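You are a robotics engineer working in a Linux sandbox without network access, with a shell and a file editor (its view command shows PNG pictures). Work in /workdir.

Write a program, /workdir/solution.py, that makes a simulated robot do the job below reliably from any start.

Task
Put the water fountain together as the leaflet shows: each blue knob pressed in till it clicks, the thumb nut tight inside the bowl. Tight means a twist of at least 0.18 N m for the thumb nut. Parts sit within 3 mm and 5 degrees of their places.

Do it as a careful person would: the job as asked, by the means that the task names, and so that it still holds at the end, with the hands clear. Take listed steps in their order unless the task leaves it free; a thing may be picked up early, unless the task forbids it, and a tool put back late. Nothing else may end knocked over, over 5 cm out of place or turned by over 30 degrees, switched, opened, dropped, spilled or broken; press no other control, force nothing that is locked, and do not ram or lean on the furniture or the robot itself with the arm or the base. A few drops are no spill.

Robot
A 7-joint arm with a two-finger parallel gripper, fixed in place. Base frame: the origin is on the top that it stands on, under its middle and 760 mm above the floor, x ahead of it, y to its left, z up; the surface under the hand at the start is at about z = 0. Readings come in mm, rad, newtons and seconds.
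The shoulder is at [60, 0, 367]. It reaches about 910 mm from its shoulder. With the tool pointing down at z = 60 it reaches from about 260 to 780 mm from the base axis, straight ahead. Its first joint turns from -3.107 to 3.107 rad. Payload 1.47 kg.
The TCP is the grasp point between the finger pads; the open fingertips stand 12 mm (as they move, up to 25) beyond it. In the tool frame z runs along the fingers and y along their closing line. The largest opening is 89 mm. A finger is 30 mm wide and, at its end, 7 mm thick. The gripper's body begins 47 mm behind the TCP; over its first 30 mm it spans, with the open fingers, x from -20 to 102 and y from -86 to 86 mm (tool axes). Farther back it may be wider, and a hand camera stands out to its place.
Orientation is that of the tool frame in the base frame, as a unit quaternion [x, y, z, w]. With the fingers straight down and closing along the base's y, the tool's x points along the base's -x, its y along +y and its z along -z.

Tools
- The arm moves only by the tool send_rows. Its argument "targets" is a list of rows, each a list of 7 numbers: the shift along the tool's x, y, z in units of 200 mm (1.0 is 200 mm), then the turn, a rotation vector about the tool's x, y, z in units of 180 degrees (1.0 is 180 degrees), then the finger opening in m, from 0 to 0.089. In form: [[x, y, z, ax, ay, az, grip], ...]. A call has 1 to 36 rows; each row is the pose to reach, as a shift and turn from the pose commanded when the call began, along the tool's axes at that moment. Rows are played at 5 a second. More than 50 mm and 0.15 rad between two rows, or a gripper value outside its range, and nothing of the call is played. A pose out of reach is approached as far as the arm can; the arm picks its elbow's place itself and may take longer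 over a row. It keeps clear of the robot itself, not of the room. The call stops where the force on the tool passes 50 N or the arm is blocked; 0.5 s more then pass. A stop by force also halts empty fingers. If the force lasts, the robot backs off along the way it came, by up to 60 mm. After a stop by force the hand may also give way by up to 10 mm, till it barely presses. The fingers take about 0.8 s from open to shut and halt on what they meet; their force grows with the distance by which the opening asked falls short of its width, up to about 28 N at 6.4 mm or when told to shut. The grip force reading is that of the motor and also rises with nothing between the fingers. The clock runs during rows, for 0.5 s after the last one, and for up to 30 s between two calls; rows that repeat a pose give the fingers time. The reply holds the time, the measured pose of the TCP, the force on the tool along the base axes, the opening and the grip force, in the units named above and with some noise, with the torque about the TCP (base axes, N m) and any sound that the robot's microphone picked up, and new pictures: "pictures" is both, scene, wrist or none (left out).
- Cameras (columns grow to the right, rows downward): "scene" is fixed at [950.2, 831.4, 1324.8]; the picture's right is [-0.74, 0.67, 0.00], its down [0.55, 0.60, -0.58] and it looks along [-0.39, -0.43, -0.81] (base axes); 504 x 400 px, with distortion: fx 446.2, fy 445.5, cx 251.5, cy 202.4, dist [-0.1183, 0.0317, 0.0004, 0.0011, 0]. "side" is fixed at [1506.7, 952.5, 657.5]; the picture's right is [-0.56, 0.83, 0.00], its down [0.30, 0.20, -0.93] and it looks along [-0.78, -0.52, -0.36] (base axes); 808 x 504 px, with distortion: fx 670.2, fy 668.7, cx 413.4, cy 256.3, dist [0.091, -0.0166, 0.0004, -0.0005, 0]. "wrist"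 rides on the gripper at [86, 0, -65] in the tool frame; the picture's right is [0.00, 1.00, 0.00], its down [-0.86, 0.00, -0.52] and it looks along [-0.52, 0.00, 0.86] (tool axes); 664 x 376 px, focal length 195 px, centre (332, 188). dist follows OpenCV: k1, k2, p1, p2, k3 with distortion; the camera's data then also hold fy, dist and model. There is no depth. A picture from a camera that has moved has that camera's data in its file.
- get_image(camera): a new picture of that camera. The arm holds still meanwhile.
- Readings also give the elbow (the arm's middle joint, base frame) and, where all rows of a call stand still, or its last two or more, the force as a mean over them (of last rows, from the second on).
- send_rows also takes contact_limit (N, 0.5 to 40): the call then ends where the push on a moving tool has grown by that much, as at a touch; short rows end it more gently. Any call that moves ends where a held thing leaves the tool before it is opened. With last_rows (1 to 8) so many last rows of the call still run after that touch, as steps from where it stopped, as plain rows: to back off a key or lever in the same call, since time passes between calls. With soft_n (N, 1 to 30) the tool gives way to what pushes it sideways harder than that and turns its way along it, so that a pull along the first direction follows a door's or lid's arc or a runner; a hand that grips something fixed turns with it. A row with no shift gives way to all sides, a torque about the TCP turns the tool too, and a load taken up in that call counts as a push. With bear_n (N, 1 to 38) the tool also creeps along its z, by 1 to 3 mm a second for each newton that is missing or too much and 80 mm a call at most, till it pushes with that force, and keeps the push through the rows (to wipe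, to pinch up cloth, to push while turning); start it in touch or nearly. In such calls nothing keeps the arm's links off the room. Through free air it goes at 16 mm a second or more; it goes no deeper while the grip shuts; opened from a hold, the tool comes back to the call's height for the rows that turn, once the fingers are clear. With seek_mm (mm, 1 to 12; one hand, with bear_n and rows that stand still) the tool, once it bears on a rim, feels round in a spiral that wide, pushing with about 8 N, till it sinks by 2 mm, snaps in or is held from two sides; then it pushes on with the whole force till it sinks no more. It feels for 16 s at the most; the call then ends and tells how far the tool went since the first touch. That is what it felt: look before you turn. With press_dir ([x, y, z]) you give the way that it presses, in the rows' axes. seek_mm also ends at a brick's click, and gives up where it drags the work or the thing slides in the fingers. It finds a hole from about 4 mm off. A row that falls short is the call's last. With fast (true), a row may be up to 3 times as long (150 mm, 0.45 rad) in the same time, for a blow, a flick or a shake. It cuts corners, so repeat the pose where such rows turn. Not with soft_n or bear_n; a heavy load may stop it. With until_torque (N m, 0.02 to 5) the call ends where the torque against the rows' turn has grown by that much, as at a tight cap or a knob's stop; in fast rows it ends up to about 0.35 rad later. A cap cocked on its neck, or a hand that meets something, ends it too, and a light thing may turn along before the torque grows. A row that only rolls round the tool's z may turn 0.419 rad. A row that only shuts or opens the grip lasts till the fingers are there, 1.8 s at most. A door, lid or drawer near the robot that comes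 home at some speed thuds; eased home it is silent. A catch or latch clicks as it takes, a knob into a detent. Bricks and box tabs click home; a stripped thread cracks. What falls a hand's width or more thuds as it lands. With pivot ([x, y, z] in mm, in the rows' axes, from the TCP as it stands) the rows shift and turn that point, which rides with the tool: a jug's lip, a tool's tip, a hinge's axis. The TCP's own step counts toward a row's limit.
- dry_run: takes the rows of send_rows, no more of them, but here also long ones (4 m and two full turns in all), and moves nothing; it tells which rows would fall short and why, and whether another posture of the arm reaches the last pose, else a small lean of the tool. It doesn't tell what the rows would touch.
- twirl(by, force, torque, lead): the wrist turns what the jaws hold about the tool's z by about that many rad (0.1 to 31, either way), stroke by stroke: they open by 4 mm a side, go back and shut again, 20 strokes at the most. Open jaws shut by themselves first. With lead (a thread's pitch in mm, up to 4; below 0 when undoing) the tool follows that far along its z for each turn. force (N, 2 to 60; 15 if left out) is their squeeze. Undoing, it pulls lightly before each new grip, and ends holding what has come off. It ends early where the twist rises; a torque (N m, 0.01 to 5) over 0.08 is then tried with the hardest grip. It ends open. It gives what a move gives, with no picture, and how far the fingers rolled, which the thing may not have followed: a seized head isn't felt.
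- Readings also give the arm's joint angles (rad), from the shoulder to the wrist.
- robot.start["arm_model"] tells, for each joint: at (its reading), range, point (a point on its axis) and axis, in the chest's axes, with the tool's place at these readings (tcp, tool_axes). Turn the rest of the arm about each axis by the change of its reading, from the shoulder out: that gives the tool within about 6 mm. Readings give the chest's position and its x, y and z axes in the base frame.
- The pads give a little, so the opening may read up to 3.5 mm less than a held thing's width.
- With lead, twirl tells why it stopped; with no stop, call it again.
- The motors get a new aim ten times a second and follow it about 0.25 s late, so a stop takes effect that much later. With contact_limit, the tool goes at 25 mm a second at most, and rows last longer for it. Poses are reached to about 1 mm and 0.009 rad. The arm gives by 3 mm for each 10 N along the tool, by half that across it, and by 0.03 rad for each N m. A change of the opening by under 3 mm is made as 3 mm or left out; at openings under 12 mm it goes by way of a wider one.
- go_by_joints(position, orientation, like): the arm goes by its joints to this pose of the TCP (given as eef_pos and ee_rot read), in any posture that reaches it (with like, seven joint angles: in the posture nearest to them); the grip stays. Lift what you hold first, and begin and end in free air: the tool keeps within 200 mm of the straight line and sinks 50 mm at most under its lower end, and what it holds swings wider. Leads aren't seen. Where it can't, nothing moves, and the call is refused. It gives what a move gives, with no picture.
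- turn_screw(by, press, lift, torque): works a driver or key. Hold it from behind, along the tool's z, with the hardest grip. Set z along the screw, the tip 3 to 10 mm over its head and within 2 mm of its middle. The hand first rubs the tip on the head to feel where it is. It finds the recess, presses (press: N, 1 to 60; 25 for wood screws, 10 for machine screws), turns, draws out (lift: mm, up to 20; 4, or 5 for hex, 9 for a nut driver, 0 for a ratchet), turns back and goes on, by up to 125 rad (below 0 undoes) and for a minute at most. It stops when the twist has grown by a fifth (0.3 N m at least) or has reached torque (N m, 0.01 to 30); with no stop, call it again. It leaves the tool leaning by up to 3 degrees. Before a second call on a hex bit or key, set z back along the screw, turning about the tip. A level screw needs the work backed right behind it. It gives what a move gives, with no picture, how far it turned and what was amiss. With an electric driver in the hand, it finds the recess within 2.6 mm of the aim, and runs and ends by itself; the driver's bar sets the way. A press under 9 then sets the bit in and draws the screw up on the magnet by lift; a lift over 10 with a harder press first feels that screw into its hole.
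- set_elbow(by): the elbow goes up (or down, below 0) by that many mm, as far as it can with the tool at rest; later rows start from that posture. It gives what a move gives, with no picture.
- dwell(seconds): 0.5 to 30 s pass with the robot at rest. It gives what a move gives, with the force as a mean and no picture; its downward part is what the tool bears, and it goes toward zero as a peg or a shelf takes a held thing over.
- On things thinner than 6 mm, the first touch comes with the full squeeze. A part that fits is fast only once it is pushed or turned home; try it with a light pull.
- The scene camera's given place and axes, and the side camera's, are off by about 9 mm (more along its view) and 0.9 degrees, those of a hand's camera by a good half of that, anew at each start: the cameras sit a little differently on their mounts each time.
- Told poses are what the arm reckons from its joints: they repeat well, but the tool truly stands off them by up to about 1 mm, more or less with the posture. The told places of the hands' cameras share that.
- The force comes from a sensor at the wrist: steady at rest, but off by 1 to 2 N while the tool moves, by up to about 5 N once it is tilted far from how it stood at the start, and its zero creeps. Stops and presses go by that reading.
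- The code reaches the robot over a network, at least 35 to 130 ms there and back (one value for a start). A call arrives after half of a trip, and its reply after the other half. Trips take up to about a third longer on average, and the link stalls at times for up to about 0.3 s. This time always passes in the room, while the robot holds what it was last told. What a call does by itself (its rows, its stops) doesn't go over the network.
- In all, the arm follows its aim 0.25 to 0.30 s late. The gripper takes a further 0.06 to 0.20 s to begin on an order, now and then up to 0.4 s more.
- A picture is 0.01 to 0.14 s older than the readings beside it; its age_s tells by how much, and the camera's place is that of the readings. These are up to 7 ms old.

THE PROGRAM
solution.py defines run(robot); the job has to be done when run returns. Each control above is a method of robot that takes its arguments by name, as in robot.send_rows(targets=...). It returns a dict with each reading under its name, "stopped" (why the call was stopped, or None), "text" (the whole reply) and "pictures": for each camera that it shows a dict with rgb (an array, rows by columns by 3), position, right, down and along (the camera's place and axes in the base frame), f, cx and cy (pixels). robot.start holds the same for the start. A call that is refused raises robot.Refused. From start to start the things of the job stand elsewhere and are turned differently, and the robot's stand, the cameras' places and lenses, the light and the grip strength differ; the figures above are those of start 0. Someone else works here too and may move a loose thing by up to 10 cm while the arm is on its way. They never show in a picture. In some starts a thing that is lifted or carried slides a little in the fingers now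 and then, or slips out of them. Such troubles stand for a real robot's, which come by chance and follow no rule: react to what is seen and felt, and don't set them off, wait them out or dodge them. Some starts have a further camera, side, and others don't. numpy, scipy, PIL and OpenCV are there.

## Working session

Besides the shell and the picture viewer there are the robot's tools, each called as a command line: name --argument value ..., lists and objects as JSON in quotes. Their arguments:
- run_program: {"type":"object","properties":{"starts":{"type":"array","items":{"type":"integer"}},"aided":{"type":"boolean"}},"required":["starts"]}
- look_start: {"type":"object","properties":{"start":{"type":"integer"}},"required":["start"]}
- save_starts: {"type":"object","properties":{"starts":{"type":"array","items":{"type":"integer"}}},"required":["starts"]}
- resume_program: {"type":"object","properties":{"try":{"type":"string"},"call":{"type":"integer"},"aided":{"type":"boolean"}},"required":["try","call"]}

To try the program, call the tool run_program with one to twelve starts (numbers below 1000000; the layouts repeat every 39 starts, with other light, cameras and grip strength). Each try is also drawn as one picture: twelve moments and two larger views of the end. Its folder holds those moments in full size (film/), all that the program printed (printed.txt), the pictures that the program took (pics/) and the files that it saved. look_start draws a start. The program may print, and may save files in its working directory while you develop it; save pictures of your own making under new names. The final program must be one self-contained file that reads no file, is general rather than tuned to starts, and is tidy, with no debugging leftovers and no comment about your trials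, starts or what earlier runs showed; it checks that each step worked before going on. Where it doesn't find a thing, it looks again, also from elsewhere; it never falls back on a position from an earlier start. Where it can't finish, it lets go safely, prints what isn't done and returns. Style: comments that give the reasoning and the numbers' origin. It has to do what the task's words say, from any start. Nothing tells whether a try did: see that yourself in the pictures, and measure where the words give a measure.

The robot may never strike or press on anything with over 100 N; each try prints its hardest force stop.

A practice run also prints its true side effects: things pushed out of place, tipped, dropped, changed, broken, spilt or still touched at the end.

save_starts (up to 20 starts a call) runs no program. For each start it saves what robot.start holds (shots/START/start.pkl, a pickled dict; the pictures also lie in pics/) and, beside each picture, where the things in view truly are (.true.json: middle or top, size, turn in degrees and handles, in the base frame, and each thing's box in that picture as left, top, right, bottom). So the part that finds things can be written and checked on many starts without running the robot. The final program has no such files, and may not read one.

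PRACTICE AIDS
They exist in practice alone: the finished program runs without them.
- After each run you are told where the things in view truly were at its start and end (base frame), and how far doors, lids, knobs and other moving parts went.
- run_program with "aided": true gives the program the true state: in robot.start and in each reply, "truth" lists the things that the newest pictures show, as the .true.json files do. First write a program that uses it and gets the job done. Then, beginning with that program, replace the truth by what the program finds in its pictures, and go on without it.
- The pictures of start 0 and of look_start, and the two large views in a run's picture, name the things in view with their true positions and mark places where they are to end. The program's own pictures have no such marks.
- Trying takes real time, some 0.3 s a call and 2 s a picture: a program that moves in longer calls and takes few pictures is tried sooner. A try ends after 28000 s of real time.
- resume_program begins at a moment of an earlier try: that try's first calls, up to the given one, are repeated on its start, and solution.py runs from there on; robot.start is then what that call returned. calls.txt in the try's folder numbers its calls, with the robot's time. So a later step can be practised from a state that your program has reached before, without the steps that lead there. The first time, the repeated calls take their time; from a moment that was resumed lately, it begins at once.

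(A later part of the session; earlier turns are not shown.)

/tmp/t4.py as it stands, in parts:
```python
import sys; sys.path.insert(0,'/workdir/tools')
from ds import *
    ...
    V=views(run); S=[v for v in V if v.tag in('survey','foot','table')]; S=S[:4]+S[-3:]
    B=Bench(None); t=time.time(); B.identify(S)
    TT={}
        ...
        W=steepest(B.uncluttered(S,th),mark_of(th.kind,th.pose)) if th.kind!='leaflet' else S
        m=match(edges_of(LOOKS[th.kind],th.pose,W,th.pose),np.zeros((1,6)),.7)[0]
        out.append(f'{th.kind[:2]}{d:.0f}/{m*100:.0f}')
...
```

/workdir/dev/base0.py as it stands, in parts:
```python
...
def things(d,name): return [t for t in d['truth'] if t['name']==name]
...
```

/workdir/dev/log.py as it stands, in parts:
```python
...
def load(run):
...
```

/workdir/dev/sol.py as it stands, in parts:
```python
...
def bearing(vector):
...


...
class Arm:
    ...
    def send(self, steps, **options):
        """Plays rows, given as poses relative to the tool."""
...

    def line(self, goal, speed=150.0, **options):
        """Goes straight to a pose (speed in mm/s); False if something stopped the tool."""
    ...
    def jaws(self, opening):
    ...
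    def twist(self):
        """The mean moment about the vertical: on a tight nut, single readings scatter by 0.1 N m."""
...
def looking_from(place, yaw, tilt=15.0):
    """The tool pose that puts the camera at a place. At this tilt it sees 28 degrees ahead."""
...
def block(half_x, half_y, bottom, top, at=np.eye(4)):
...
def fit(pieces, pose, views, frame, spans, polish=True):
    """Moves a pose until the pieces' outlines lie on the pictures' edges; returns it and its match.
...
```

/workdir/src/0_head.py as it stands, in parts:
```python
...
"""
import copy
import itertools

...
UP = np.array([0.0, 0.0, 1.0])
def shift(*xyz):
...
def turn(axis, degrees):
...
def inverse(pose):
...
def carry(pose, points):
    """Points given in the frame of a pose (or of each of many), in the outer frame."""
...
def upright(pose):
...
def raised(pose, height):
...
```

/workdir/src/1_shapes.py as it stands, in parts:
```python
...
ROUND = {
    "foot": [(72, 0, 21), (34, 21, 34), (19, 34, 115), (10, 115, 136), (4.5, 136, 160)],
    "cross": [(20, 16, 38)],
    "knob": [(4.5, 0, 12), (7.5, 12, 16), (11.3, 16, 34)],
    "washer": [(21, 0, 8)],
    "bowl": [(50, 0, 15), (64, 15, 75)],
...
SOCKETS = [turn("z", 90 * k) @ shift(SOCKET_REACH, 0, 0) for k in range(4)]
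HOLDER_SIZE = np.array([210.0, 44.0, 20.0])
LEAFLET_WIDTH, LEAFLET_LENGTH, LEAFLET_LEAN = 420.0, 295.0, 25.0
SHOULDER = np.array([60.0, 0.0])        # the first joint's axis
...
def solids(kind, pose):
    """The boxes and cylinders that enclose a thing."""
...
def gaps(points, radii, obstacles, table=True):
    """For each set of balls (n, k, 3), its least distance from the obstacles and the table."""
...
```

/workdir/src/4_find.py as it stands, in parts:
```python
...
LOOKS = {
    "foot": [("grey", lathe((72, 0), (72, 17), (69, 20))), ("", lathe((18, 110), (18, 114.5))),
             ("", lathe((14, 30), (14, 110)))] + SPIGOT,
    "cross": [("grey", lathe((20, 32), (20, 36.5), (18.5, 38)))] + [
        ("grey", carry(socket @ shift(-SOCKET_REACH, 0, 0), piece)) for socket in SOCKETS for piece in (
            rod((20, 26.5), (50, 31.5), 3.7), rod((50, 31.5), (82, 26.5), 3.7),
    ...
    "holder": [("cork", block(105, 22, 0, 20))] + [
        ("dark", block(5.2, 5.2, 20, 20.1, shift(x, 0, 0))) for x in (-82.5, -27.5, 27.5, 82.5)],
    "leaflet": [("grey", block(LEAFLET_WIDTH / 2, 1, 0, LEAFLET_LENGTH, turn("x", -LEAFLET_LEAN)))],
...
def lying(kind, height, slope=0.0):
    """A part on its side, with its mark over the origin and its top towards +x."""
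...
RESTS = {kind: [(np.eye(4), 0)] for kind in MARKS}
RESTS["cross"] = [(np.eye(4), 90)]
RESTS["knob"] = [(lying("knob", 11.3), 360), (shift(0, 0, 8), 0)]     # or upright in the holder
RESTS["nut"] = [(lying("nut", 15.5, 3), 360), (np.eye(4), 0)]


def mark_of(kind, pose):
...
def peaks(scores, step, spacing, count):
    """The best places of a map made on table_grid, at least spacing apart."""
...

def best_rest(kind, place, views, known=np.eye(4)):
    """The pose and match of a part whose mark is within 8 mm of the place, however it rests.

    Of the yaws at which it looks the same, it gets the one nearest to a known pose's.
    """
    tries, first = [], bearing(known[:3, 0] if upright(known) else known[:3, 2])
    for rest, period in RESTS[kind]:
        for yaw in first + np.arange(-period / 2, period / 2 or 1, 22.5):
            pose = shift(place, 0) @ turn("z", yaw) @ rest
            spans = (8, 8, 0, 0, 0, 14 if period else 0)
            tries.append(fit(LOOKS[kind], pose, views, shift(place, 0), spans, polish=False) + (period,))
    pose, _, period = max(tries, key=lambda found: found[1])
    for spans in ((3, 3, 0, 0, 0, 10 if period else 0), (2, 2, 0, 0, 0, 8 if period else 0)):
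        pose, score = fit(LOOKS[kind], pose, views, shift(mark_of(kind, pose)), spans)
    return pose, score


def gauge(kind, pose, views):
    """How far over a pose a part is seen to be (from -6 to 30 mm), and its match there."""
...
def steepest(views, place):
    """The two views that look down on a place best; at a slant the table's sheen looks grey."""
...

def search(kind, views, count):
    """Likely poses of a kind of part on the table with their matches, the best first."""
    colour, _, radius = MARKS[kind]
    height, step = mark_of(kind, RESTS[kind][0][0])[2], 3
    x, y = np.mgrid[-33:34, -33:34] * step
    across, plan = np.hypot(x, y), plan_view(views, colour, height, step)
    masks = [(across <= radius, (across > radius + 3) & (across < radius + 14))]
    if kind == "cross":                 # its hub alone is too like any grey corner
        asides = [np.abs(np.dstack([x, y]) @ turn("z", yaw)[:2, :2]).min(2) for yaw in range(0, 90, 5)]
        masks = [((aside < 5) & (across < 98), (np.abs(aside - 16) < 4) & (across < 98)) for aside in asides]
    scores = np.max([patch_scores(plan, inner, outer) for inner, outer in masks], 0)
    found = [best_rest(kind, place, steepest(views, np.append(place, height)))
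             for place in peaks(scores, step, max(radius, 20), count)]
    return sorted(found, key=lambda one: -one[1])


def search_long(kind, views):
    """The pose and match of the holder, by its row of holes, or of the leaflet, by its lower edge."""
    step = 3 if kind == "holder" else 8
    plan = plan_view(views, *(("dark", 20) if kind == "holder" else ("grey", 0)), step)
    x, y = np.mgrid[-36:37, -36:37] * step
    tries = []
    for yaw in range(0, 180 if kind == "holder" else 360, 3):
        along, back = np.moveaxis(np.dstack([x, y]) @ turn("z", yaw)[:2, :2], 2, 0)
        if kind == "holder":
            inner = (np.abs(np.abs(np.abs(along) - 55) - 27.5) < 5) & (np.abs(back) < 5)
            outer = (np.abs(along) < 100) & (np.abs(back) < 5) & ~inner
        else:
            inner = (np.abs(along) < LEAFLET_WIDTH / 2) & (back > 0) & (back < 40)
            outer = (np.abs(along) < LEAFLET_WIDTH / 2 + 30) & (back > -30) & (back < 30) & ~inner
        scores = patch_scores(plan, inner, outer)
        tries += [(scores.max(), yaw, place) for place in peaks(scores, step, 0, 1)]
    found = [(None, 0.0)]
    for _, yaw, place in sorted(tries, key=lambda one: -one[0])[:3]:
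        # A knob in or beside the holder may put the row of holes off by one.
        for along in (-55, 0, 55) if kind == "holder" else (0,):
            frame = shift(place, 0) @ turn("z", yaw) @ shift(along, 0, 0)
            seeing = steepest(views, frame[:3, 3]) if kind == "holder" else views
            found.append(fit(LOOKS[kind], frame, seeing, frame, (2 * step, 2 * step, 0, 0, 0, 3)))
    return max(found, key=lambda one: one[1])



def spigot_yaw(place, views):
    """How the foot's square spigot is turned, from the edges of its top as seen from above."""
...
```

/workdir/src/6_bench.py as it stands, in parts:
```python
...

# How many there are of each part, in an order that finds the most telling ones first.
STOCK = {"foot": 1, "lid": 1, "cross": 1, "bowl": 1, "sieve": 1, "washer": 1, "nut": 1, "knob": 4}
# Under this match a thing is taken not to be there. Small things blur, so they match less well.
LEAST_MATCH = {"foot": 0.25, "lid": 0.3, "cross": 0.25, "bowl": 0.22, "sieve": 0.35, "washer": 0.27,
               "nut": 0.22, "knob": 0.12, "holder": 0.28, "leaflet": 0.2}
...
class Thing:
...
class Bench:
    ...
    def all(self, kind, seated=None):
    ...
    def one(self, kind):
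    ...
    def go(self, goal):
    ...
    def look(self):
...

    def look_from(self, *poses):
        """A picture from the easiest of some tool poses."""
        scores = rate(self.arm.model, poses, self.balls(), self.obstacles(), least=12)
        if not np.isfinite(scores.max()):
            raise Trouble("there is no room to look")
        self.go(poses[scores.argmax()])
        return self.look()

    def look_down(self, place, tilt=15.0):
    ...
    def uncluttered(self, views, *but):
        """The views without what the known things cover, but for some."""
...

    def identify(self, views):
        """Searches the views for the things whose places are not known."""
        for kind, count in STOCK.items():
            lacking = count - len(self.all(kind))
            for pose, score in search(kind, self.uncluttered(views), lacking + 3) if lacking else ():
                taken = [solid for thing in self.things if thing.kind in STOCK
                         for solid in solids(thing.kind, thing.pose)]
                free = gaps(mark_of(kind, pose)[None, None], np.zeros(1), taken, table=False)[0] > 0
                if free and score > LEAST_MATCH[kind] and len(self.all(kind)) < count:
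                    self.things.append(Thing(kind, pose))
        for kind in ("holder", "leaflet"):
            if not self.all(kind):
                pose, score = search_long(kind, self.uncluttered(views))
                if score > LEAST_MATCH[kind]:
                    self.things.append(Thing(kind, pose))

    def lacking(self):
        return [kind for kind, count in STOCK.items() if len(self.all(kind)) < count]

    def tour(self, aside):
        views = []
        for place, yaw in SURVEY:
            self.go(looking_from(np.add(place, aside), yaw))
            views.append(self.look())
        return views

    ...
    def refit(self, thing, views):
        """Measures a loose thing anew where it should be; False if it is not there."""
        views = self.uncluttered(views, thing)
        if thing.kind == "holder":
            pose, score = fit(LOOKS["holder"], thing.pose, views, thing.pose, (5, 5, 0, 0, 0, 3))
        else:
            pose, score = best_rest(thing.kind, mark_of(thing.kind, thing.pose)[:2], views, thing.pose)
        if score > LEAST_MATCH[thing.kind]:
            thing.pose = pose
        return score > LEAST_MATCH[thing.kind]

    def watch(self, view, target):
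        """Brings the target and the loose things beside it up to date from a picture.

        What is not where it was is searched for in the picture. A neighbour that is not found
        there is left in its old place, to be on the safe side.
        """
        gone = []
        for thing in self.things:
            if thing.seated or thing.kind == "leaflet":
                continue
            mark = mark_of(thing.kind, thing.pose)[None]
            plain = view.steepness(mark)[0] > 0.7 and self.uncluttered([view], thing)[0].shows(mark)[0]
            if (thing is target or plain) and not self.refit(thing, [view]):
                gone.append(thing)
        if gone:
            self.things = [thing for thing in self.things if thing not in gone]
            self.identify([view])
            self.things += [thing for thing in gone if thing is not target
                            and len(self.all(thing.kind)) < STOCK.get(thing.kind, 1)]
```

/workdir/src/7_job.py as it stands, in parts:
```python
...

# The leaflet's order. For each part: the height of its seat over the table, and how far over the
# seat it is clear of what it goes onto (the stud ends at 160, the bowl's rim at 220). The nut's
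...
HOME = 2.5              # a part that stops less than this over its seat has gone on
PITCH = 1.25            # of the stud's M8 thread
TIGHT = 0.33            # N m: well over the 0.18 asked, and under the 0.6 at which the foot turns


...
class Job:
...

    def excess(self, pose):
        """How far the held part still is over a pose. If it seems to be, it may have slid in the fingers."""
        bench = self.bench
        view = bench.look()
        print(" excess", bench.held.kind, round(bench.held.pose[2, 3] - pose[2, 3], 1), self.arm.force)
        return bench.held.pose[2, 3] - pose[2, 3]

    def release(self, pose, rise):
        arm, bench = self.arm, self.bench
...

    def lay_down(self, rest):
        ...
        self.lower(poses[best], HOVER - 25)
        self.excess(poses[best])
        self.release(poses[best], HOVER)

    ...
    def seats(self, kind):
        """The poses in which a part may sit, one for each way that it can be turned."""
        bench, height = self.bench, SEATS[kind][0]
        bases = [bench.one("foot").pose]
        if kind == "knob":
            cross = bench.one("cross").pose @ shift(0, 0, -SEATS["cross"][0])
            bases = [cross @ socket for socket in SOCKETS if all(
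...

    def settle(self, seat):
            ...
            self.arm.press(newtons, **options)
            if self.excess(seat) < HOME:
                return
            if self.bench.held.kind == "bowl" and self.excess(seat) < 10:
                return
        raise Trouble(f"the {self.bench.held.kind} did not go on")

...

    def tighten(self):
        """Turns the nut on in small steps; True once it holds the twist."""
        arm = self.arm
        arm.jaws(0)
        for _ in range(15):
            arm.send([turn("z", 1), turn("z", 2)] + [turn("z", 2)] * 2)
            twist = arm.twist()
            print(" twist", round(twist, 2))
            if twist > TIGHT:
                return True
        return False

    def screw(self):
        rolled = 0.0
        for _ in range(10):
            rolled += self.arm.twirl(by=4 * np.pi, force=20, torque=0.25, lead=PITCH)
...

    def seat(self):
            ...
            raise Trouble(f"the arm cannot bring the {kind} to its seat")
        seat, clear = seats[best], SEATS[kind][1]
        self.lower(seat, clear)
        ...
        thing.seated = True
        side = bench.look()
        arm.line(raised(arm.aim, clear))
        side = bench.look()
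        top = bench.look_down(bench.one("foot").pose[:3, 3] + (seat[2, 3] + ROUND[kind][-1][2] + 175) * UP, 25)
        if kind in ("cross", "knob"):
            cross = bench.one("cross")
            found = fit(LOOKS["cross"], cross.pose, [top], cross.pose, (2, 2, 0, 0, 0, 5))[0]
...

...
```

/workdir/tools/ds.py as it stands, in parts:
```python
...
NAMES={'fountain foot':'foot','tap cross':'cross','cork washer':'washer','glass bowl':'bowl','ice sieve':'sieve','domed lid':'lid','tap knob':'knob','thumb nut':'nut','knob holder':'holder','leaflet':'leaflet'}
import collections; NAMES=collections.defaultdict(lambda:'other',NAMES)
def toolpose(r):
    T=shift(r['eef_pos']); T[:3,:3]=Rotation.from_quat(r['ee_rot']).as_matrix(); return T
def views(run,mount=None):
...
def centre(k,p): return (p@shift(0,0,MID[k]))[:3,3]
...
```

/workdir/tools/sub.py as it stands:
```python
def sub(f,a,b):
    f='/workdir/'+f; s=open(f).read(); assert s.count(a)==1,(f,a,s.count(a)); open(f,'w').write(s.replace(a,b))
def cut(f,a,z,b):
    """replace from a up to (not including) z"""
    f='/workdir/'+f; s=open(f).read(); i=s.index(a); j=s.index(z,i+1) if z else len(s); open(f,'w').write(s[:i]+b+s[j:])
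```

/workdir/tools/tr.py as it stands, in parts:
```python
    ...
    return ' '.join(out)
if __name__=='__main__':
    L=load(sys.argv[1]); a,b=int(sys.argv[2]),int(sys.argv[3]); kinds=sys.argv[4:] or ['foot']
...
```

```bash
cd /workdir && cat > /tmp/e.py <<'E'
import sys; sys.path.insert(0,'/workdir/tools')
from sub import *
F='src/4_find.py'
sub(F,'''block(5.2, 5.2, 20, 20.1, shift(x, 0, 0))) for x in (-82.5, -27.5, 27.5, 82.5)],''','''block(5.2, 5.2, 20, 20.1, shift(x * HOLE_PITCH, 0, 0))) for x in (-1.5, -0.5, 0.5, 1.5)],''')
sub('src/1_shapes.py','HOLDER_SIZE = np.array([210.0, 44.0, 20.0])\n','HOLDER_SIZE, HOLE_PITCH = np.array([210.0, 44.0, 20.0]), 55.0\n')
sub(F,'''RESTS["knob"] = [(lying("knob", 11.3), 360), (shift(0, 0, 8), 0)]     # or upright in the holder
RESTS["nut"] = [(lying("nut", 15.5, 3), 360), (np.eye(4), 0)]
''','''RESTS["knob"] = [(lying("knob", 11.3), 360)]
RESTS["nut"] = [(lying("nut", 15.5, 3), 360), (np.eye(4), 0)]
IN_HOLDER = (shift(0, 0, 8), 0)         # a knob with its stem in one of the holes


def looks(kind, pose):
    """The pieces to look for; the head of an upright knob hides the rest of it."""
    return LOOKS[kind][:1] if kind == "knob" and upright(pose) else LOOKS[kind]
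''')
sub(F,'def best_rest(kind, place, views, known=np.eye(4)):','def best_rest(kind, place, views, rests, known=np.eye(4)):')
sub(F,'for rest, period in RESTS[kind]:','for rest, period in rests:')
sub(F,'tries.append(fit(LOOKS[kind], pose,','tries.append(fit(looks(kind, pose), pose,')
sub(F,'pose, score = fit(LOOKS[kind], pose, views, shift(mark_of','pose, score = fit(looks(kind, pose), pose, views, shift(mark_of')
sub(F,'''def search(kind, views, count):
    """Likely poses of a kind of part on the table with their matches, the best first."""''','''def likely_places(kind, views, count):
    """Where on the table the mark of a kind of part may be, the likeliest first."""''')
cut(F,'    found = [best_rest(kind, place, steepest(','def search_long','''    return [np.append(place, height) for place in peaks(scores, step, max(radius, 20), count)]


def fit_holder(pose, views):
    """A knob in the holder or a knot in the table may put its row of holes off by one."""
    frames = [pose @ shift(along * HOLE_PITCH, 0, 0) for along in (0, -1, 1)]
    return max((fit(LOOKS["holder"], frame, views, frame, (6, 6, 0, 0, 0, 3)) for frame in frames),
               key=lambda one: one[1])


''')
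cut(F,'        # A knob in or beside the holder may put','    return max(found','''        frame = shift(place, 0) @ turn("z", yaw)
        found.append(fit_holder(frame, steepest(views, frame[:3, 3])) if kind == "holder"
                     else fit(LOOKS[kind], frame, views, frame, (16, 16, 0, 0, 0, 3)))
''')
sub(F,'''key=lambda one: one[1])



def spigot''','''key=lambda one: one[1])


def spigot''')
sub(F,"np.abs(np.abs(np.abs(along) - 55) - 27.5) < 5","np.abs(np.abs(np.abs(along) - HOLE_PITCH) - HOLE_PITCH / 2) < 5")
F='src/6_bench.py'
cut(F,'    def identify(self, views):','    def lacking(self):','''    def rests(self, kind, place):
        """How a part may rest with its mark at a place."""
        for holder in self.all("holder") if kind == "knob" else ():
            along, across, _ = carry(inverse(holder.pose), np.array([place]))[0]
            if np.abs(along) < 150 and np.hypot(along % HOLE_PITCH - HOLE_PITCH / 2, across) < 12:
                return RESTS[kind] + [IN_HOLDER]
        return RESTS[kind]

    def search(self, kind, views):
        """Adds the things of a kind that the views show and that are not known yet."""
        count, views = KINDS[kind], self.uncluttered(views)
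        if kind in STOCK:
            found = [best_rest(kind, place[:2], steepest(views, place), self.rests(kind, place))
                     for place in likely_places(kind, views, count - len(self.all(kind)) + 3)]
        else:
            found = [search_long(kind, views)]
        for pose, score in sorted(found, key=lambda one: -one[1]):
            taken = [solid for thing in self.things if thing.kind in STOCK
                     for solid in solids(thing.kind, thing.pose)]
            if (score > LEAST_MATCH[kind] and len(self.all(kind)) < count
                    and gaps(mark_of(kind, pose)[None, None], np.zeros(1), taken, table=False)[0] > 0):
                self.things.append(Thing(kind, pose))

    def identify(self, views):
        for kind, count in KINDS.items():
            if len(self.all(kind)) < count:
                self.search(kind, views)

''')
sub(F,'''# How many there are of each part, in an order that finds the most telling ones first.
STOCK = {"foot": 1, "lid": 1, "cross": 1, "bowl": 1, "sieve": 1, "washer": 1, "nut": 1, "knob": 4}
''','''# How many there are of each thing, in an order that finds the most telling ones first.
KINDS = {"foot": 1, "lid": 1, "cross": 1, "bowl": 1, "sieve": 1, "washer": 1, "nut": 1,
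         "holder": 1, "knob": 4, "leaflet": 1}
STOCK = {kind: count for kind, count in KINDS.items() if kind in ROUND}
''')
sub(F,'''            pose, score = fit(LOOKS["holder"], thing.pose, views, thing.pose, (5, 5, 0, 0, 0, 3))
        else:
            pose, score = best_rest(thing.kind, mark_of(thing.kind, thing.pose)[:2], views, thing.pose)
''','''            pose, score = fit_holder(thing.pose, views)
        else:
            place = mark_of(thing.kind, thing.pose)
            pose, score = best_rest(thing.kind, place[:2], views, self.rests(thing.kind, place), thing.pose)
''')
sub(F,'STOCK.get(thing.kind, 1)]','KINDS[thing.kind]]')
sub(F,'''            self.go(looking_from(np.add(place, aside), yaw))
            views.append(self.look())
''','''            # The pole behind the arm or the fountain may be in the way of the first choice.
            views.append(self.look_from(*(looking_from(np.add(place, aside) + other, yaw)
                                          for other in ((0, 0, 0), (50, 0, 0), (100, 0, 50))), first=True))
''')
sub(F,'''    def look_from(self, *poses):
        """A picture from the easiest of some tool poses."""''','''    def look_from(self, *poses, first=False):
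        """A picture from the easiest of some tool poses, or from the first that can be taken."""''')
sub(F,"self.go(poses[scores.argmax()])","self.go(poses[np.argmax(np.isfinite(scores) if first else scores)])")
sub(F,'"bowl": 0.22','"bowl": 0.17')
F='src/7_job.py'
cut(F,"# The leaflet's order.",'PITCH =','''# The leaflet's order. For each part: the height of its seat over the table; how far over the seat
# it is clear of what it goes onto (the stud ends at 160, the bowl's rim at 220); and how far over
# the seat it may seem to be and still have gone on, which is well under where it would stick.
# The nut's seat is where it sinks to on the stud's end: 8 mm, or 6.4 turns, over its tight place.
Seat = collections.namedtuple("Seat", "height clear slack")
SEATS = {"cross": Seat(99, 57, 6), "knob": Seat(125, 22, 2.5), "washer": Seat(137, 35, 5),
         "bowl": Seat(145, 27, 5), "nut": Seat(157.5, 77, 2.2), "sieve": Seat(204, 28, 5),
         "lid": Seat(216, 20, 4)}
HOVER = 105.0           # the hand looks at a part from this far over the grasp
''')
sub('src/0_head.py','import copy\n','import collections\nimport copy\n')
cut(F,'    def excess(self, pose):','    def release(','''    def arrived(self, pose, slack):
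        """Whether the held part is down at a pose. It may have slid in the fingers, so also by sight."""
        bench = self.bench
        view = bench.look()
        reckoned = bench.held.pose[2, 3] - pose[2, 3]
        seen, score = gauge(bench.held.kind, raised(bench.held.pose, -reckoned), [view])
        print(" over", bench.held.kind, round(reckoned, 1), round(seen, 1), round(score, 2))
        return reckoned < min(slack, 2.5) or (seen < slack and score > 0.1 and bench.held.kind != "knob")

''')
sub(F,'        self.excess(poses[best])\n','        self.arrived(poses[best], 5)\n')
sub(F,'''            if self.excess(seat) < HOME:
                return
            if self.bench.held.kind == "bowl" and self.excess(seat) < 10:
                return
''','''            if self.arrived(seat, SEATS[self.bench.held.kind].slack):
                return
''')
sub(F,'bench, height = self.bench, SEATS[kind][0]','bench, height = self.bench, SEATS[kind].height')
sub(F,'-SEATS["cross"][0]','-SEATS["cross"].height')
sub(F,'SEATS[kind][1]','SEATS[kind].clear')
cut(F,'    def tighten(self):','    def screw(','''    def tighten(self):
        """Turns the nut on in small steps; True once it holds the twist.

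        The fingers slip over the knurls with a twist that rises and falls every 30 degrees, so
        in a weak grip the most that a whole such period gives has to do.
        """
        arm, twists = self.arm, [0.0]
        arm.jaws(0)
        while len(twists) < 20 and twists[-1] < TIGHT:
            arm.send([turn("z", 1), turn("z", 2)] + [turn("z", 2)] * 2)
            twists.append(arm.twist())
        print(" twists", np.round(twists, 2))
        return max(twists) > TIGHT_ENOUGH

''')
sub(F,'''TIGHT = 0.33            # N m: well over the 0.18 asked, and under the 0.6 at which the foot turns
''','''# N m: well over the 0.18 asked, for all the noise, and under the 0.6 at which the foot turns.
TIGHT, TIGHT_ENOUGH = 0.33, 0.26
''')
sub(F,'''        side = bench.look()
        arm.line(raised(arm.aim, clear))
        side = bench.look()
        top = bench.look_down(bench.one("foot").pose[:3, 3] + (seat[2, 3] + ROUND[kind][-1][2] + 175) * UP, 25)
        if kind in ("cross", "knob"):
''','''        if kind != "knob":
            print(" released", np.round(gauge(kind, raised(seat, -8 * (kind == "nut")), [bench.look()]), 2))
        arm.line(raised(arm.aim, clear))
        if kind in ("cross", "knob"):
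            top = bench.look_down(bench.one("foot").pose[:3, 3] + 320 * UP, 25)
''')
E
python /tmp/e.py && python tools/build.py dev && sed -i 's/B=Bench(None); t=time.time()/B=Bench(None); t=time.time()/; s/edges_of(LOOKS\[th.kind\]/edges_of(looks(th.kind,th.pose)/' /tmp/t4.py && python /tmp/t4.py
```

```text
start44 6.0 fo1/62 li1/58 cr2/56 bo1/50 si1/80 wa1/76 nu2/40 ho2/46 [0.14, 0.19, 0.14] kn2/53 kn2/47 kn1/44 kn3/41 le4/55 []
start47 5.9 fo1/59 li1/62 cr0/53 bo1/42 si1/72 wa1/72 nu2/51 ho1/51 [0.16, 0.28, 0.19] kn1/44 kn2/42 kn1/40 kn1/37 le2/47 []
start66 5.3 fo1/58 li1/60 cr1/56 bo1/55 si0/73 wa1/71 nu1/58 ho1/48 [0.17, 0.26, 0.18] kn1/39 kn1/38 kn1/34 kn1/28 le3/43 []
start39 5.5 fo1/59 li1/61 cr2/66 bo1/52 si0/74 wa0/74 nu1/58 ho0/50 [0.19, 0.27, 0.19] kn1/43 kn2/40 kn2/35 kn0/31 le4/42 []
start40 5.9 fo2/60 li2/65 cr3/58 bo3/30 si2/74 wa1/76 nu1/68 ho3/54 [0.22, 0.34, 0.23] kn2/36 kn4/35 kn3/34 kn3/33 le5/55 []
start41 5.4 fo1/63 li1/55 cr1/56 bo1/50 si1/77 wa1/70 nu2/45 ho1/50 [0.16, 0.23, 0.18] kn1/42 kn2/42 kn1/38 kn2/31 le3/42 []
start42 6.0 fo2/49 li1/57 cr1/52 bo2/50 si2/69 wa2/69 nu3/57 ho2/45 [0.19, 0.31, 0.21] kn1/41 kn1/40 kn1/28 kn2/28 le3/47 []
start43 5.8 fo0/62 li1/61 cr0/67 bo1/50 si1/73 wa1/76 nu1/56 ho0/53 [0.18, 0.28, 0.19] kn1/50 kn1/43 kn1/42 kn12/36 le5/37 []
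start45 6.5 fo1/55 li1/60 cr1/61 bo1/45 si1/73 wa1/72 nu1/69 ho0/51 [0.19, 0.31, 0.2] kn1/47 kn1/46 kn2/44 kn1/43 le2/53 []
start46 6.7 fo2/60 li2/67 cr1/64 bo1/35 si2/72 wa2/64 nu3/59 ho1/48 [0.15, 0.26, 0.17] kn1/36 kn1/35 kn3/32 kn5/26 le2/42 []
start48 5.7 fo2/46 li1/58 cr1/50 bo1/42 si0/66 wa1/64 nu2/42 ho1/41 [0.13, 0.21, 0.14] kn0/37 kn2/36 kn0/34 kn1/26 le2/43 []
start49 5.9 fo2/45 li3/59 cr3/62 bo3/41 si1/63 wa3/66 nu4/62 ho1/48 [0.17, 0.29, 0.2] kn3/36 kn9/32 kn4/29 kn3/26 le3/36 []
start50 5.6 fo2/58 li1/65 cr1/64 bo1/51 si0/72 wa2/74 nu1/58 ho1/52 [0.2, 0.31, 0.21] kn0/47 kn1/45 kn0/36 kn2/34 le4/42 []
start51 5.7 fo1/51 li1/57 cr1/60 bo1/40 si1/65 wa1/71 nu2/34 ho2/46 [0.18, 0.28, 0.17] kn1/41 kn1/40 kn2/36 kn1/31 le2/44 []
start52 6.0 fo0/55 li1/61 cr1/64 bo1/45 si1/71 wa1/62 nu1/55 ho1/48 [0.14, 0.27, 0.18] kn1/39 kn0/33 kn0/33 kn0/32 le2/42 []
```

run_program --starts '[100,101,102,103,104,105,106,107]' --aided true

```text
start 100: the program ran to its end; ended at 423 s after 255 calls; force stops 0; side effects: none; picture: runs/018_start100/film.png
truly, at the start (base frame, mm): fountain foot middle [378.0, 100.0, 80.0], turned 86.0 degrees; tap cross middle [473.0, -104.0, 19.0], turned 161.0 degrees; cork washer middle [390.0, -275.0, 4.0], turned 20.0 degrees; glass bowl middle [245.0, -230.0, 38.0], turned 90.0 degrees; ice sieve middle [385.0, 425.0, 16.0], turned 90.0 degrees; domed lid middle [430.0, 262.0, 33.0], turned 90.0 degrees; tap knob middle [293.0, 226.0, 12.0], turned -59.0 degrees; tap knob middle [404.0, 531.0, 12.0], turned 130.0 degrees; tap knob middle [340.0, 328.0, 12.0], turned 2.0 degrees; tap knob middle [290.0, 299.0, 12.0], turned -176.0 degrees; thumb nut middle [289.0, -333.0, 16.0], turned 79.0 degrees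; knob holder middle [263.0, 413.0, 10.0], turned -179.0 degrees
truly, at the end (base frame, mm): fountain foot middle [378.0, 100.0, 80.0], turned 86.0 degrees; tap cross middle [378.0, 100.0, 118.0], turned 175.0 degrees; cork washer middle [390.0, -275.0, 4.0], turned 20.0 degrees; glass bowl middle [245.0, -230.0, 38.0], turned 90.0 degrees; ice sieve middle [385.0, 425.0, 16.0], turned 90.0 degrees; domed lid middle [430.0, 262.0, 33.0], turned 90.0 degrees; tap knob middle [385.0, 192.0, 142.0], turned 25.0 degrees; tap knob middle [469.0, 93.0, 142.0], turned 45.0 degrees; tap knob middle [370.0, 8.0, 142.0], turned 11.0 degrees; tap knob middle [290.0, 299.0, 12.0], turned -176.0 degrees; thumb nut middle [289.0, -333.0, 16.0], turned 79.0 degrees; knob holder middle [263.0, 413.0, 10.0], turned -179.0 degrees; leaflet middle [48.0, 541.0, 133.0], turned 69.0 degrees
 over cross 16.8 17.8 0.31
 over cross -0.2 1.0 0.27
 released [0.92 0.32]
 over knob -2.7 -3.2 0.14
 snap 14
 over knob -2.0 -3.2 0.09
 snap 14
 over knob -2.9 -2.8 0.1
 snap 26
replan knob
replan knob
replan knob
replan knob
replan knob
replan knob
replan knob
replan knob
replan knob
replan knob
replan knob
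replan knob
replan knob
replan knob
replan knob
Not done: the knob is not on

start 101: the program ran to its end; ended at 846 s after 419 calls; force stops 0; side effects: none; picture: runs/018_start101/film.png
truly, at the start (base frame, mm): fountain foot middle [386.0, 97.0, 80.0], turned 87.0 degrees; tap cross middle [421.0, -124.0, 19.0], turned 133.0 degrees; cork washer middle [389.0, -334.0, 4.0], turned 95.0 degrees; glass bowl middle [245.0, -230.0, 38.0], turned 90.0 degrees; ice sieve middle [379.0, 422.0, 16.0], turned 96.0 degrees; domed lid middle [430.0, 262.0, 33.0], turned 90.0 degrees; tap knob middle [261.0, 249.0, 12.0], turned 54.0 degrees; tap knob middle [336.0, 241.0, 12.0], turned -8.0 degrees; tap knob middle [347.0, 579.0, 12.0], turned 158.0 degrees; tap knob middle [262.0, 589.0, 12.0], turned 106.0 degrees; thumb nut middle [317.0, -382.0, 16.0], turned 4.0 degrees; knob holder middle [260.0, 440.0, 10.0], turned 180.0 degrees
truly, at the end (base frame, mm): fountain foot middle [386.0, 97.0, 80.0], turned 87.0 degrees; tap cross middle [387.0, 97.0, 118.0], turned 177.0 degrees; cork washer middle [387.0, 97.0, 141.0], turned 167.0 degrees; glass bowl middle [387.0, 97.0, 182.0], turned -139.0 degrees; ice sieve middle [387.0, 97.0, 220.0], turned 48.0 degrees; domed lid middle [386.0, 97.0, 248.0], turned 107.0 degrees; tap knob middle [295.0, 102.0, 142.0], turned 87.0 degrees; tap knob middle [479.0, 92.0, 142.0], turned -36.0 degrees; tap knob middle [392.0, 189.0, 142.0], turned -38.0 degrees; tap knob middle [382.0, 5.0, 142.0], turned 11.0 degrees; thumb nut middle [386.0, 97.0, 174.0], turned -49.0 degrees
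 over cross 8.6 5.4 0.34
 released [1.64 0.35]
replan knob
replan knob
 over knob -3.0 -2.7 0.11
 snap 14
 over knob -2.1 -1.9 0.08
 snap 10
 over knob -2.4 -2.9 0.09
 snap 22
 over knob -3.1 -1.8 0.04
 snap 18
 over washer -0.2 -0.4 0.54
 released [-0.6  0.5]
 over bowl 0.1 -0.4 0.23
 released [-0.06  0.39]
 over nut 0.4 -0.3 0.49
 over nut 0.3 1.6 0.51
 twists [0.   0.2  0.06 0.2  0.24 0.32 0.32 0.4 ]
 rolled 37.733
 released [0.52 0.62]
 over sieve -0.3 1.1 0.27
 released [1.2  0.31]
Starting over with the lid: a part slipped out of the fingers.
 over lid 0.3 1.0 0.22
 released [0.76 0.25]
The fountain is put together.

start 102: the program ran to its end; ended at 1012 s after 477 calls; force stops 0; side effects: none; picture: runs/018_start102/film.png
truly, at the start (base frame, mm): fountain foot middle [338.0, 58.0, 80.0], turned 91.0 degrees; tap cross middle [381.0, -157.0, 19.0], turned 134.0 degrees; cork washer middle [328.0, -299.0, 4.0], turned 103.0 degrees; glass bowl middle [195.0, -212.0, 38.0], turned 90.0 degrees; ice sieve middle [335.0, 375.0, 16.0], turned 90.0 degrees; domed lid middle [374.0, 221.0, 33.0], turned 90.0 degrees; tap knob middle [303.0, 476.0, 12.0], turned -49.0 degrees; tap knob middle [234.0, 162.0, 12.0], turned 0.0 degrees; tap knob middle [254.0, 394.0, 12.0], turned -77.0 degrees; tap knob middle [254.0, 484.0, 12.0], turned -120.0 degrees; thumb nut middle [302.0, -436.0, 16.0], turned -12.0 degrees; knob holder middle [210.0, 390.0, 10.0], turned 180.0 degrees
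truly, at the end (base frame, mm): fountain foot middle [339.0, 57.0, 80.0], turned 92.0 degrees; tap cross middle [339.0, 57.0, 118.0], turned -178.0 degrees; cork washer middle [339.0, 57.0, 141.0], turned 179.0 degrees; glass bowl middle [338.0, 57.0, 182.0], turned -149.0 degrees; ice sieve middle [339.0, 57.0, 220.0], turned 47.0 degrees; domed lid middle [339.0, 57.0, 248.0], turned 92.0 degrees; tap knob middle [431.0, 60.0, 142.0], turned -13.0 degrees; tap knob middle [342.0, -35.0, 142.0], turned -73.0 degrees; tap knob middle [247.0, 54.0, 142.0], turned 76.0 degrees; tap knob middle [336.0, 149.0, 142.0], turned -12.0 degrees; thumb nut middle [339.0, 57.0, 174.0], turned -71.0 degrees
 over cross 13.1 14.9 0.35
 over cross -0.1 3.1 0.33
 released [3.24 0.22]
replan knob
 over knob -0.5 -0.1 0.34
 over knob -2.3 -1.5 0.06
 snap 14
replan knob
replan knob
 over knob 0.2 -0.3 0.34
 over knob -3.1 -1.8 0.07
 snap 14
 over knob 0.4 1.2 0.32
 over knob 5.5 5.4 0.08
 over knob -2.7 -2.0 0.03
 snap 14
 over sieve 0.0 1.0 0.62
 over knob -0.0 0.1 0.25
 over knob -2.0 -1.7 0.05
 snap 18
 over washer 15.3 15.1 0.43
 over washer 0.2 -0.0 0.41
 released [-2.2   0.42]
 over bowl 0.2 -0.3 0.16
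 released [0.   0.24]
 over nut 0.5 -0.3 0.58
 over nut 1.2 0.7 0.59
 twists [0.   0.3  0.34]
 rolled 37.715
 released [-0.26  0.72]
 over sieve 0.0 1.3 0.32
 released [1.06 0.28]
 over lid -0.3 1.3 0.15
 released [0.36 0.18]
The fountain is put together.

start 103: the program ran to its end; ended at 982 s after 605 calls; force stops 0; side effects: none; picture: runs/018_start103/film.png
truly, at the start (base frame, mm): fountain foot middle [344.0, 50.0, 80.0], turned 92.0 degrees; tap cross middle [389.0, -160.0, 19.0], turned 139.0 degrees; cork washer middle [239.0, -399.0, 4.0], turned 97.0 degrees; glass bowl middle [195.0, -280.0, 38.0], turned 90.0 degrees; ice sieve middle [328.0, 379.0, 16.0], turned 90.0 degrees; domed lid middle [332.0, 218.0, 33.0], turned 85.0 degrees; tap knob middle [205.0, 522.0, 12.0], turned -173.0 degrees; tap knob middle [352.0, 493.0, 12.0], turned 129.0 degrees; tap knob middle [204.0, 145.0, 12.0], turned -5.0 degrees; tap knob middle [309.0, 511.0, 12.0], turned 45.0 degrees; thumb nut middle [319.0, -353.0, 16.0], turned -63.0 degrees
truly, at the end (base frame, mm): fountain foot middle [344.0, 50.0, 80.0], turned 92.0 degrees; tap cross middle [345.0, 51.0, 118.0], turned -178.0 degrees; cork washer middle [239.0, -399.0, 4.0], turned 97.0 degrees; glass bowl middle [195.0, -280.0, 38.0], turned 90.0 degrees; ice sieve middle [328.0, 379.0, 16.0], turned 90.0 degrees; domed lid middle [332.0, 218.0, 33.0], turned 85.0 degrees; tap knob middle [348.0, -41.0, 142.0], turned -8.0 degrees; tap knob middle [436.0, 54.0, 142.0], turned 4.0 degrees; tap knob middle [204.0, 145.0, 12.0], turned -5.0 degrees; tap knob middle [341.0, 143.0, 142.0], turned 63.0 degrees; thumb nut middle [319.0, -353.0, 16.0], turned -63.0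 degrees; knob holder middle [210.0, 388.0, 10.0], turned -180.0 degrees; leaflet middle [45.0, 467.0, 133.0], turned 81.0 degrees
 over cross 0.3 2.5 0.38
 released [2.28 0.4 ]
 over knob -3.3 -2.3 0.07
 snap 26
 over knob -2.8 -2.3 0.11
 snap 26
 over knob -3.5 -2.8 0.08
 snap 22
Starting over with the knob: the fingers closed to 0 mm on the knob.
Starting over with the knob: the fingers closed to 0 mm on the knob.
Starting over with the knob: the fingers closed to 0 mm on the knob.
Starting over with the knob: the fingers closed to 0 mm on the knob.
Starting over with the knob: the fingers closed to 0 mm on the knob.
Starting over with the knob: the fingers closed to 0 mm on the knob.
Starting over with the knob: the fingers closed to 0 mm on the knob.
Starting over with the knob: the fingers closed to 0 mm on the knob.
Starting over with the knob: the fingers closed to 0 mm on the knob.
Starting over with the knob: the fingers closed to 0 mm on the knob.
Starting over with the knob: the fingers closed to 0 mm on the knob.
Starting over with the knob: the fingers closed to 0 mm on the knob.
Starting over with the knob: the fingers closed to 0 mm on the knob.
Starting over with the knob: the fingers closed to 0 mm on the knob.
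Starting over with the knob: the fingers closed to 0 mm on the knob.
Not done: the knob is not on

start 104: the program ran to its end; ended at 875 s after 451 calls; force stops 0; side effects: none; picture: runs/018_start104/film.png
truly, at the start (base frame, mm): fountain foot middle [392.0, 197.0, 80.0], turned 86.0 degrees; tap cross middle [415.0, 0.0, 19.0], turned 135.0 degrees; cork washer middle [349.0, -202.0, 4.0], turned 128.0 degrees; glass bowl middle [268.0, -50.0, 38.0], turned 78.0 degrees; ice sieve middle [385.0, 525.0, 16.0], turned 90.0 degrees; domed lid middle [430.0, 362.0, 33.0], turned 90.0 degrees; tap knob middle [289.0, 647.0, 12.0], turned -73.0 degrees; tap knob middle [337.0, 362.0, 12.0], turned -51.0 degrees; tap knob middle [287.0, 351.0, 12.0], turned 45.0 degrees; tap knob middle [294.0, 473.0, 12.0], turned -119.0 degrees; thumb nut middle [310.0, -278.0, 16.0], turned 141.0 degrees
truly, at the end (base frame, mm): fountain foot middle [392.0, 197.0, 80.0], turned 86.0 degrees; tap cross middle [393.0, 197.0, 118.0], turned 176.0 degrees; cork washer middle [349.0, -202.0, 4.0], turned 128.0 degrees; glass bowl middle [268.0, -50.0, 38.0], turned 78.0 degrees; ice sieve middle [539.0, -2.0, 16.0], turned 30.0 degrees; domed lid middle [430.0, 362.0, 33.0], turned 90.0 degrees; tap knob middle [289.0, 647.0, 12.0], turned -73.0 degrees; tap knob middle [400.0, 289.0, 142.0], turned 86.0 degrees; tap knob middle [386.0, 105.0, 142.0], turned 10.0 degrees; tap knob middle [294.0, 473.0, 12.0], turned -119.0 degrees; thumb nut middle [310.0, -278.0, 16.0], turned 141.0 degrees
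 over cross 16.9 18.4 0.38
 over cross -0.3 0.8 0.32
 released [1.51 0.43]
 over knob -2.9 -0.7 0.03
 snap 14
 over knob -2.1 -2.1 0.13
 snap 18
Starting over with the knob: the fingers cannot get at the knob.
Starting over with the knob: the fingers cannot get at the knob.
Starting over with the knob: the fingers cannot get at the knob.
Starting over with the knob: the fingers cannot get at the knob.
Starting over with the knob: the fingers cannot get at the knob.
Starting over with the knob: the fingers cannot get at the knob.
Starting over with the knob: the fingers cannot get at the knob.
Starting over with the knob: the fingers cannot get at the knob.
Starting over with the knob: the fingers cannot get at the knob.
Starting over with the knob: the fingers cannot get at the knob.
Starting over with the knob: the fingers cannot get at the knob.
Starting over with the knob: the fingers cannot get at the knob.
Starting over with the knob: the fingers cannot get at the knob.
Starting over with the knob: the fingers cannot get at the knob.
 over sieve 0.3 1.5 0.55
Starting over with the knob: the fingers cannot get at the knob.
Not done: the knob is not on

start 105: the program ran to its end; ended at 747 s after 363 calls; force stops 0; side effects: none; picture: runs/018_start105/film.png
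truly, at the start (base frame, mm): fountain foot middle [391.0, 198.0, 80.0], turned 92.0 degrees; tap cross middle [448.0, -44.0, 19.0], turned 133.0 degrees; cork washer middle [267.0, -312.0, 4.0], turned -135.0 degrees; glass bowl middle [245.0, -130.0, 38.0], turned 90.0 degrees; ice sieve middle [381.0, 543.0, 16.0], turned 90.0 degrees; domed lid middle [414.0, 361.0, 33.0], turned 90.0 degrees; tap knob middle [302.0, 376.0, 12.0], turned 108.0 degrees; tap knob middle [355.0, 657.0, 12.0], turned 32.0 degrees; tap knob middle [249.0, 393.0, 12.0], turned 114.0 degrees; tap knob middle [291.0, 676.0, 12.0], turned 11.0 degrees; thumb nut middle [379.0, -244.0, 16.0], turned 78.0 degrees
truly, at the end (base frame, mm): fountain foot middle [391.0, 198.0, 80.0], turned 91.0 degrees; tap cross middle [391.0, 198.0, 118.0], turned -179.0 degrees; cork washer middle [391.0, 198.0, 141.0], turned -29.0 degrees; glass bowl middle [391.0, 197.0, 182.0], turned 61.0 degrees; ice sieve middle [391.0, 198.0, 220.0], turned 61.0 degrees; domed lid middle [391.0, 198.0, 248.0], turned 107.0 degrees; tap knob middle [389.0, 290.0, 142.0], turned 77.0 degrees; tap knob middle [393.0, 106.0, 142.0], turned -15.0 degrees; tap knob middle [483.0, 200.0, 142.0], turned -27.0 degrees; tap knob middle [299.0, 196.0, 142.0], turned 77.0 degrees; thumb nut middle [391.0, 198.0, 174.0], turned -75.0 degrees
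 over cross -0.0 1.2 0.29
 released [1.17 0.32]
 over knob -1.5 9.3 0.08
 snap 22
 over knob -2.5 -2.9 0.09
 snap 22
 over knob -2.9 -3.2 0.11
 snap 14
 over knob 0.2 -1.3 0.38
 over knob -2.6 -3.4 0.05
 snap 18
 over washer 0.5 0.7 0.39
 released [0.09 0.41]
 over bowl 0.3 -0.5 0.22
 released [0.04 0.28]
 over nut -0.4 -0.3 0.53
 over nut -0.2 -0.6 0.72
 twists [0.   0.15 0.36]
 rolled 37.715
 released [-0.24  0.68]
 over sieve -0.3 1.0 0.34
 released [0.87 0.37]
 over lid -0.2 0.3 0.13
 released [0.22 0.28]
The fountain is put together.

start 106: the program ran to its end; ended at 901 s after 444 calls; force stops 0; side effects: none; picture: runs/018_start106/film.png
truly, at the start (base frame, mm): fountain foot middle [400.0, 90.0, 80.0], turned 90.0 degrees; tap cross middle [512.0, -106.0, 19.0], turned 160.0 degrees; cork washer middle [366.0, -316.0, 4.0], turned 84.0 degrees; glass bowl middle [266.0, -118.0, 38.0], turned 83.0 degrees; ice sieve middle [373.0, 414.0, 16.0], turned 91.0 degrees; domed lid middle [430.0, 262.0, 33.0], turned 90.0 degrees; tap knob middle [315.0, 552.0, 12.0], turned 10.0 degrees; tap knob middle [322.0, 285.0, 12.0], turned -44.0 degrees; tap knob middle [268.0, 572.0, 12.0], turned 120.0 degrees; tap knob middle [258.0, 351.0, 25.0], turned 164.0 degrees; thumb nut middle [405.0, -406.0, 16.0], turned 37.0 degrees; knob holder middle [257.0, 379.0, 10.0], turned -177.0 degrees
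truly, at the end (base frame, mm): fountain foot middle [400.0, 90.0, 80.0], turned 90.0 degrees; tap cross middle [400.0, 90.0, 118.0], turned -180.0 degrees; cork washer middle [401.0, 90.0, 141.0], turned 152.0 degrees; glass bowl middle [400.0, 91.0, 182.0], turned -143.0 degrees; ice sieve middle [400.0, 91.0, 220.0], turned 48.0 degrees; domed lid middle [401.0, 90.0, 248.0], turned 70.0 degrees; tap knob middle [401.0, -2.0, 142.0], turned 1.0 degrees; tap knob middle [308.0, 89.0, 142.0], turned 105.0 degrees; tap knob middle [400.0, 182.0, 142.0], turned 146.0 degrees; tap knob middle [492.0, 90.0, 142.0], turned 119.0 degrees; thumb nut middle [400.0, 90.0, 174.0], turned -51.0 degrees
 over cross 16.4 15.7 0.3
 over cross 2.5 1.9 0.31
 released [1.7  0.37]
 over knob -3.1 -2.3 0.07
 snap 26
 over knob -2.2 -0.4 0.05
 snap 26
replan knob
replan knob
 over knob -2.2 -1.4 0.1
 snap 26
 over knob -0.1 -0.2 0.34
 over knob 0.1 -1.6 0.05
 snap 22
 over washer 3.4 3.4 0.46
 released [-0.96  0.45]
Starting over with the bowl: a part slipped out of the fingers.
 over bowl 0.2 -0.3 0.18
 released [-0.22  0.34]
 over nut 0.8 1.5 0.71
 over nut -0.3 0.1 0.36
 over nut -1.1 1.2 0.48
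 twists [0.   0.24 0.28 0.28 0.36]
 rolled 37.715
 released [1.23 0.6 ]
 over sieve 6.9 1.5 0.3
 released [2.11 0.37]
 over lid -2.0 1.0 0.17
 released [0.03 0.24]
The fountain is put together.

start 107: the program ran to its end; ended at 817 s after 460 calls; force stops 0; side effects: none; picture: runs/018_start107/film.png
truly, at the start (base frame, mm): fountain foot middle [400.0, 140.0, 80.0], turned 90.0 degrees; tap cross middle [409.0, -62.0, 19.0], turned 136.0 degrees; cork washer middle [237.0, -287.0, 4.0], turned 25.0 degrees; glass bowl middle [262.0, -145.0, 38.0], turned 74.0 degrees; ice sieve middle [385.0, 475.0, 16.0], turned 90.0 degrees; domed lid middle [430.0, 312.0, 33.0], turned 90.0 degrees; tap knob middle [314.0, 366.0, 12.0], turned 42.0 degrees; tap knob middle [265.0, 253.0, 12.0], turned -64.0 degrees; tap knob middle [290.0, 310.0, 12.0], turned -50.0 degrees; tap knob middle [300.0, 424.0, 11.0], turned -16.0 degrees; thumb nut middle [367.0, -291.0, 16.0], turned 48.0 degrees
truly, at the end (base frame, mm): fountain foot middle [400.0, 140.0, 80.0], turned 90.0 degrees; tap cross middle [400.0, 140.0, 118.0], turned -179.0 degrees; cork washer middle [401.0, 139.0, 141.0], turned 116.0 degrees; glass bowl middle [400.0, 138.0, 183.0], turned 44.0 degrees; ice sieve middle [520.0, -141.0, 16.0], turned 13.0 degrees; domed lid middle [430.0, 312.0, 33.0], turned 90.0 degrees; tap knob middle [308.0, 139.0, 142.0], turned 96.0 degrees; tap knob middle [399.0, 232.0, 142.0], turned 74.0 degrees; tap knob middle [401.0, 48.0, 142.0], turned -30.0 degrees; tap knob middle [492.0, 141.0, 142.0], turned -30.0 degrees; thumb nut middle [616.0, 90.0, 16.0], turned -146.0 degrees
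 over cross 17.1 18.3 0.32
 over cross -0.0 1.3 0.29
 released [1.71 0.35]
 over knob -2.9 -2.5 0.06
 snap 14
 over knob -3.2 -1.9 0.09
 snap 18
replan knob
 over knob 6.7 6.0 0.19
 over knob -1.5 -0.9 0.03
 snap 22
replan knob
 over sieve -0.4 1.5 0.56
 over knob 0.5 -0.2 0.25
 over knob -1.8 17.8 0.03
 snap 30
 over washer -0.2 -0.1 0.45
 released [0.04 0.41]
 over bowl 0.5 -0.3 0.21
 released [0.64 0.31]
 over nut 2.6 1.6 0.37
 over nut 3.7 2.0 0.47
 over nut -0.3 -0.9 0.26
 over nut 0.0 -1.0 0.26
 over nut 0.2 -1.0 0.3
 over nut 0.1 -0.9 0.28
 over nut 0.3 -0.9 0.27
 over nut 0.4 0.7 0.32
Starting over with the nut: a part slipped out of the fingers.
Not done: the nut is not on
```

```bash
cd /workdir
cat > tools/st.py <<'E'
"""st.py RUN n: bench state vs truth"""
import sys; sys.path.insert(0,'/workdir/tools')
from ds import *
def show(run,n):
    L=[e for e in load(run) if isinstance(e['reply'],dict)]
    e=L[-1] if n<0 else [e for e in L if e['n']==n][0]
    TT=[]
    for f in L:
        if f['n']<=e['n'] and f['reply'].get('truth'): TT=[t for t in TT if not any(u['name']==t['name'] and (t['name']!='tap knob' or np.linalg.norm(np.subtract(u['centre'],t['centre']))<5) for u in f['reply']['truth'])]+f['reply']['truth']
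    for k,p,s,h in e['state']['things']:
        if s: continue
        c=centre(k,p); T=[t for t in TT if NAMES[t['name']]==k]
        t=min(T,key=lambda t:np.linalg.norm(t['centre']-c)) if T else None
        print(f"  {k}{'*' if h else ''}",c.round(),'up' if upright(p) else 'ly',round(bearing(p[:3,0] if upright(p) else -p[:3,2])),t and (t['centre'],t['yaw'],t['tilt']))
if __name__=='__main__': show(sys.argv[1],int(sys.argv[2]))
E
for s in 100 103 104 107; do echo $s; python tools/st.py runs/018_start$s -1 | grep -E 'knob|holder|leaf|nut'; done; python tools/slips.py 'runs/018_*'
```

```text
100
  nut [ 288. -333.   16.] ly 168 ([289.0, -333.0, 16.0], 79.0, 93)
  holder [263. 413.  10.] up 91 ([263.0, 413.0, 10.0], -179.0, 0)
  knob [295. 293.  11.] ly -103 ([290.0, 299.0, 12.0], -176.0, 90)
  leaflet [134. 507.   0.] up 69 ([48.0, 541.0, 133.0], 69.0, 0)
103
  leaflet [139. 454.   0.] up 82 ([45.0, 467.0, 133.0], 81.0, 0)
  nut [ 320. -352.   16.] ly 30 ([319.0, -353.0, 16.0], -63.0, 93)
  holder [211. 390.  10.] up 90 ([210.0, 388.0, 10.0], -180.0, 0)
  knob [204. 147.  11.] ly -5 ([204.0, 145.0, 12.0], -5.0, 90)
104
  leaflet [149. 579.  -0.] up 71 ([59.0, 608.0, 133.0], 71.0, 0)
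  nut [ 310. -277.   16.] ly -130 ([310.0, -278.0, 16.0], 141.0, 93)
  holder [257. 552.  10.] up 91 ([257.0, 551.0, 10.0], -179.0, 0)
  knob [290. 646.  11.] ly -107 ([289.0, 647.0, 12.0], -73.0, 90)
  knob [294. 473.  11.] ly -108 ([294.0, 473.0, 12.0], -119.0, 90)
107
  nut* [632.  59.  16.] ly 6 ([615.0, 89.0, 16.0], -145.0, 94)
  holder [260. 490.  10.] up 90 ([260.0, 490.0, 10.0], 180.0, 0)
  leaflet [140. 506.  -0.] up 67 ([52.0, 544.0, 133.0], 67.0, 0)
018_start101 377 776s take.line.send ['lid'] from [429.7, 260.7, 71.2] at [430.0, 260.8, 176.6] ['stopped in row 7: the held thing left the tool; the commande']
    then 381 [([447.0, 242.0, 33.0], 0)]
018_start106 255 446s take.line.send ['bowl'] from [324.7, -134.6, 79.7] at [325.0, -133.9, 150.9] ['stopped in row 5: the held thing left the tool; the commande']
    then 260 [([276.0, -122.0, 38.0], 0)]
018_start107 460 817s take.line.send ['nut'] from [617.0, 57.4, 27.7] at [617.6, 57.6, 133.0] ['stopped in row 7: the held thing left the tool; the commande']
```

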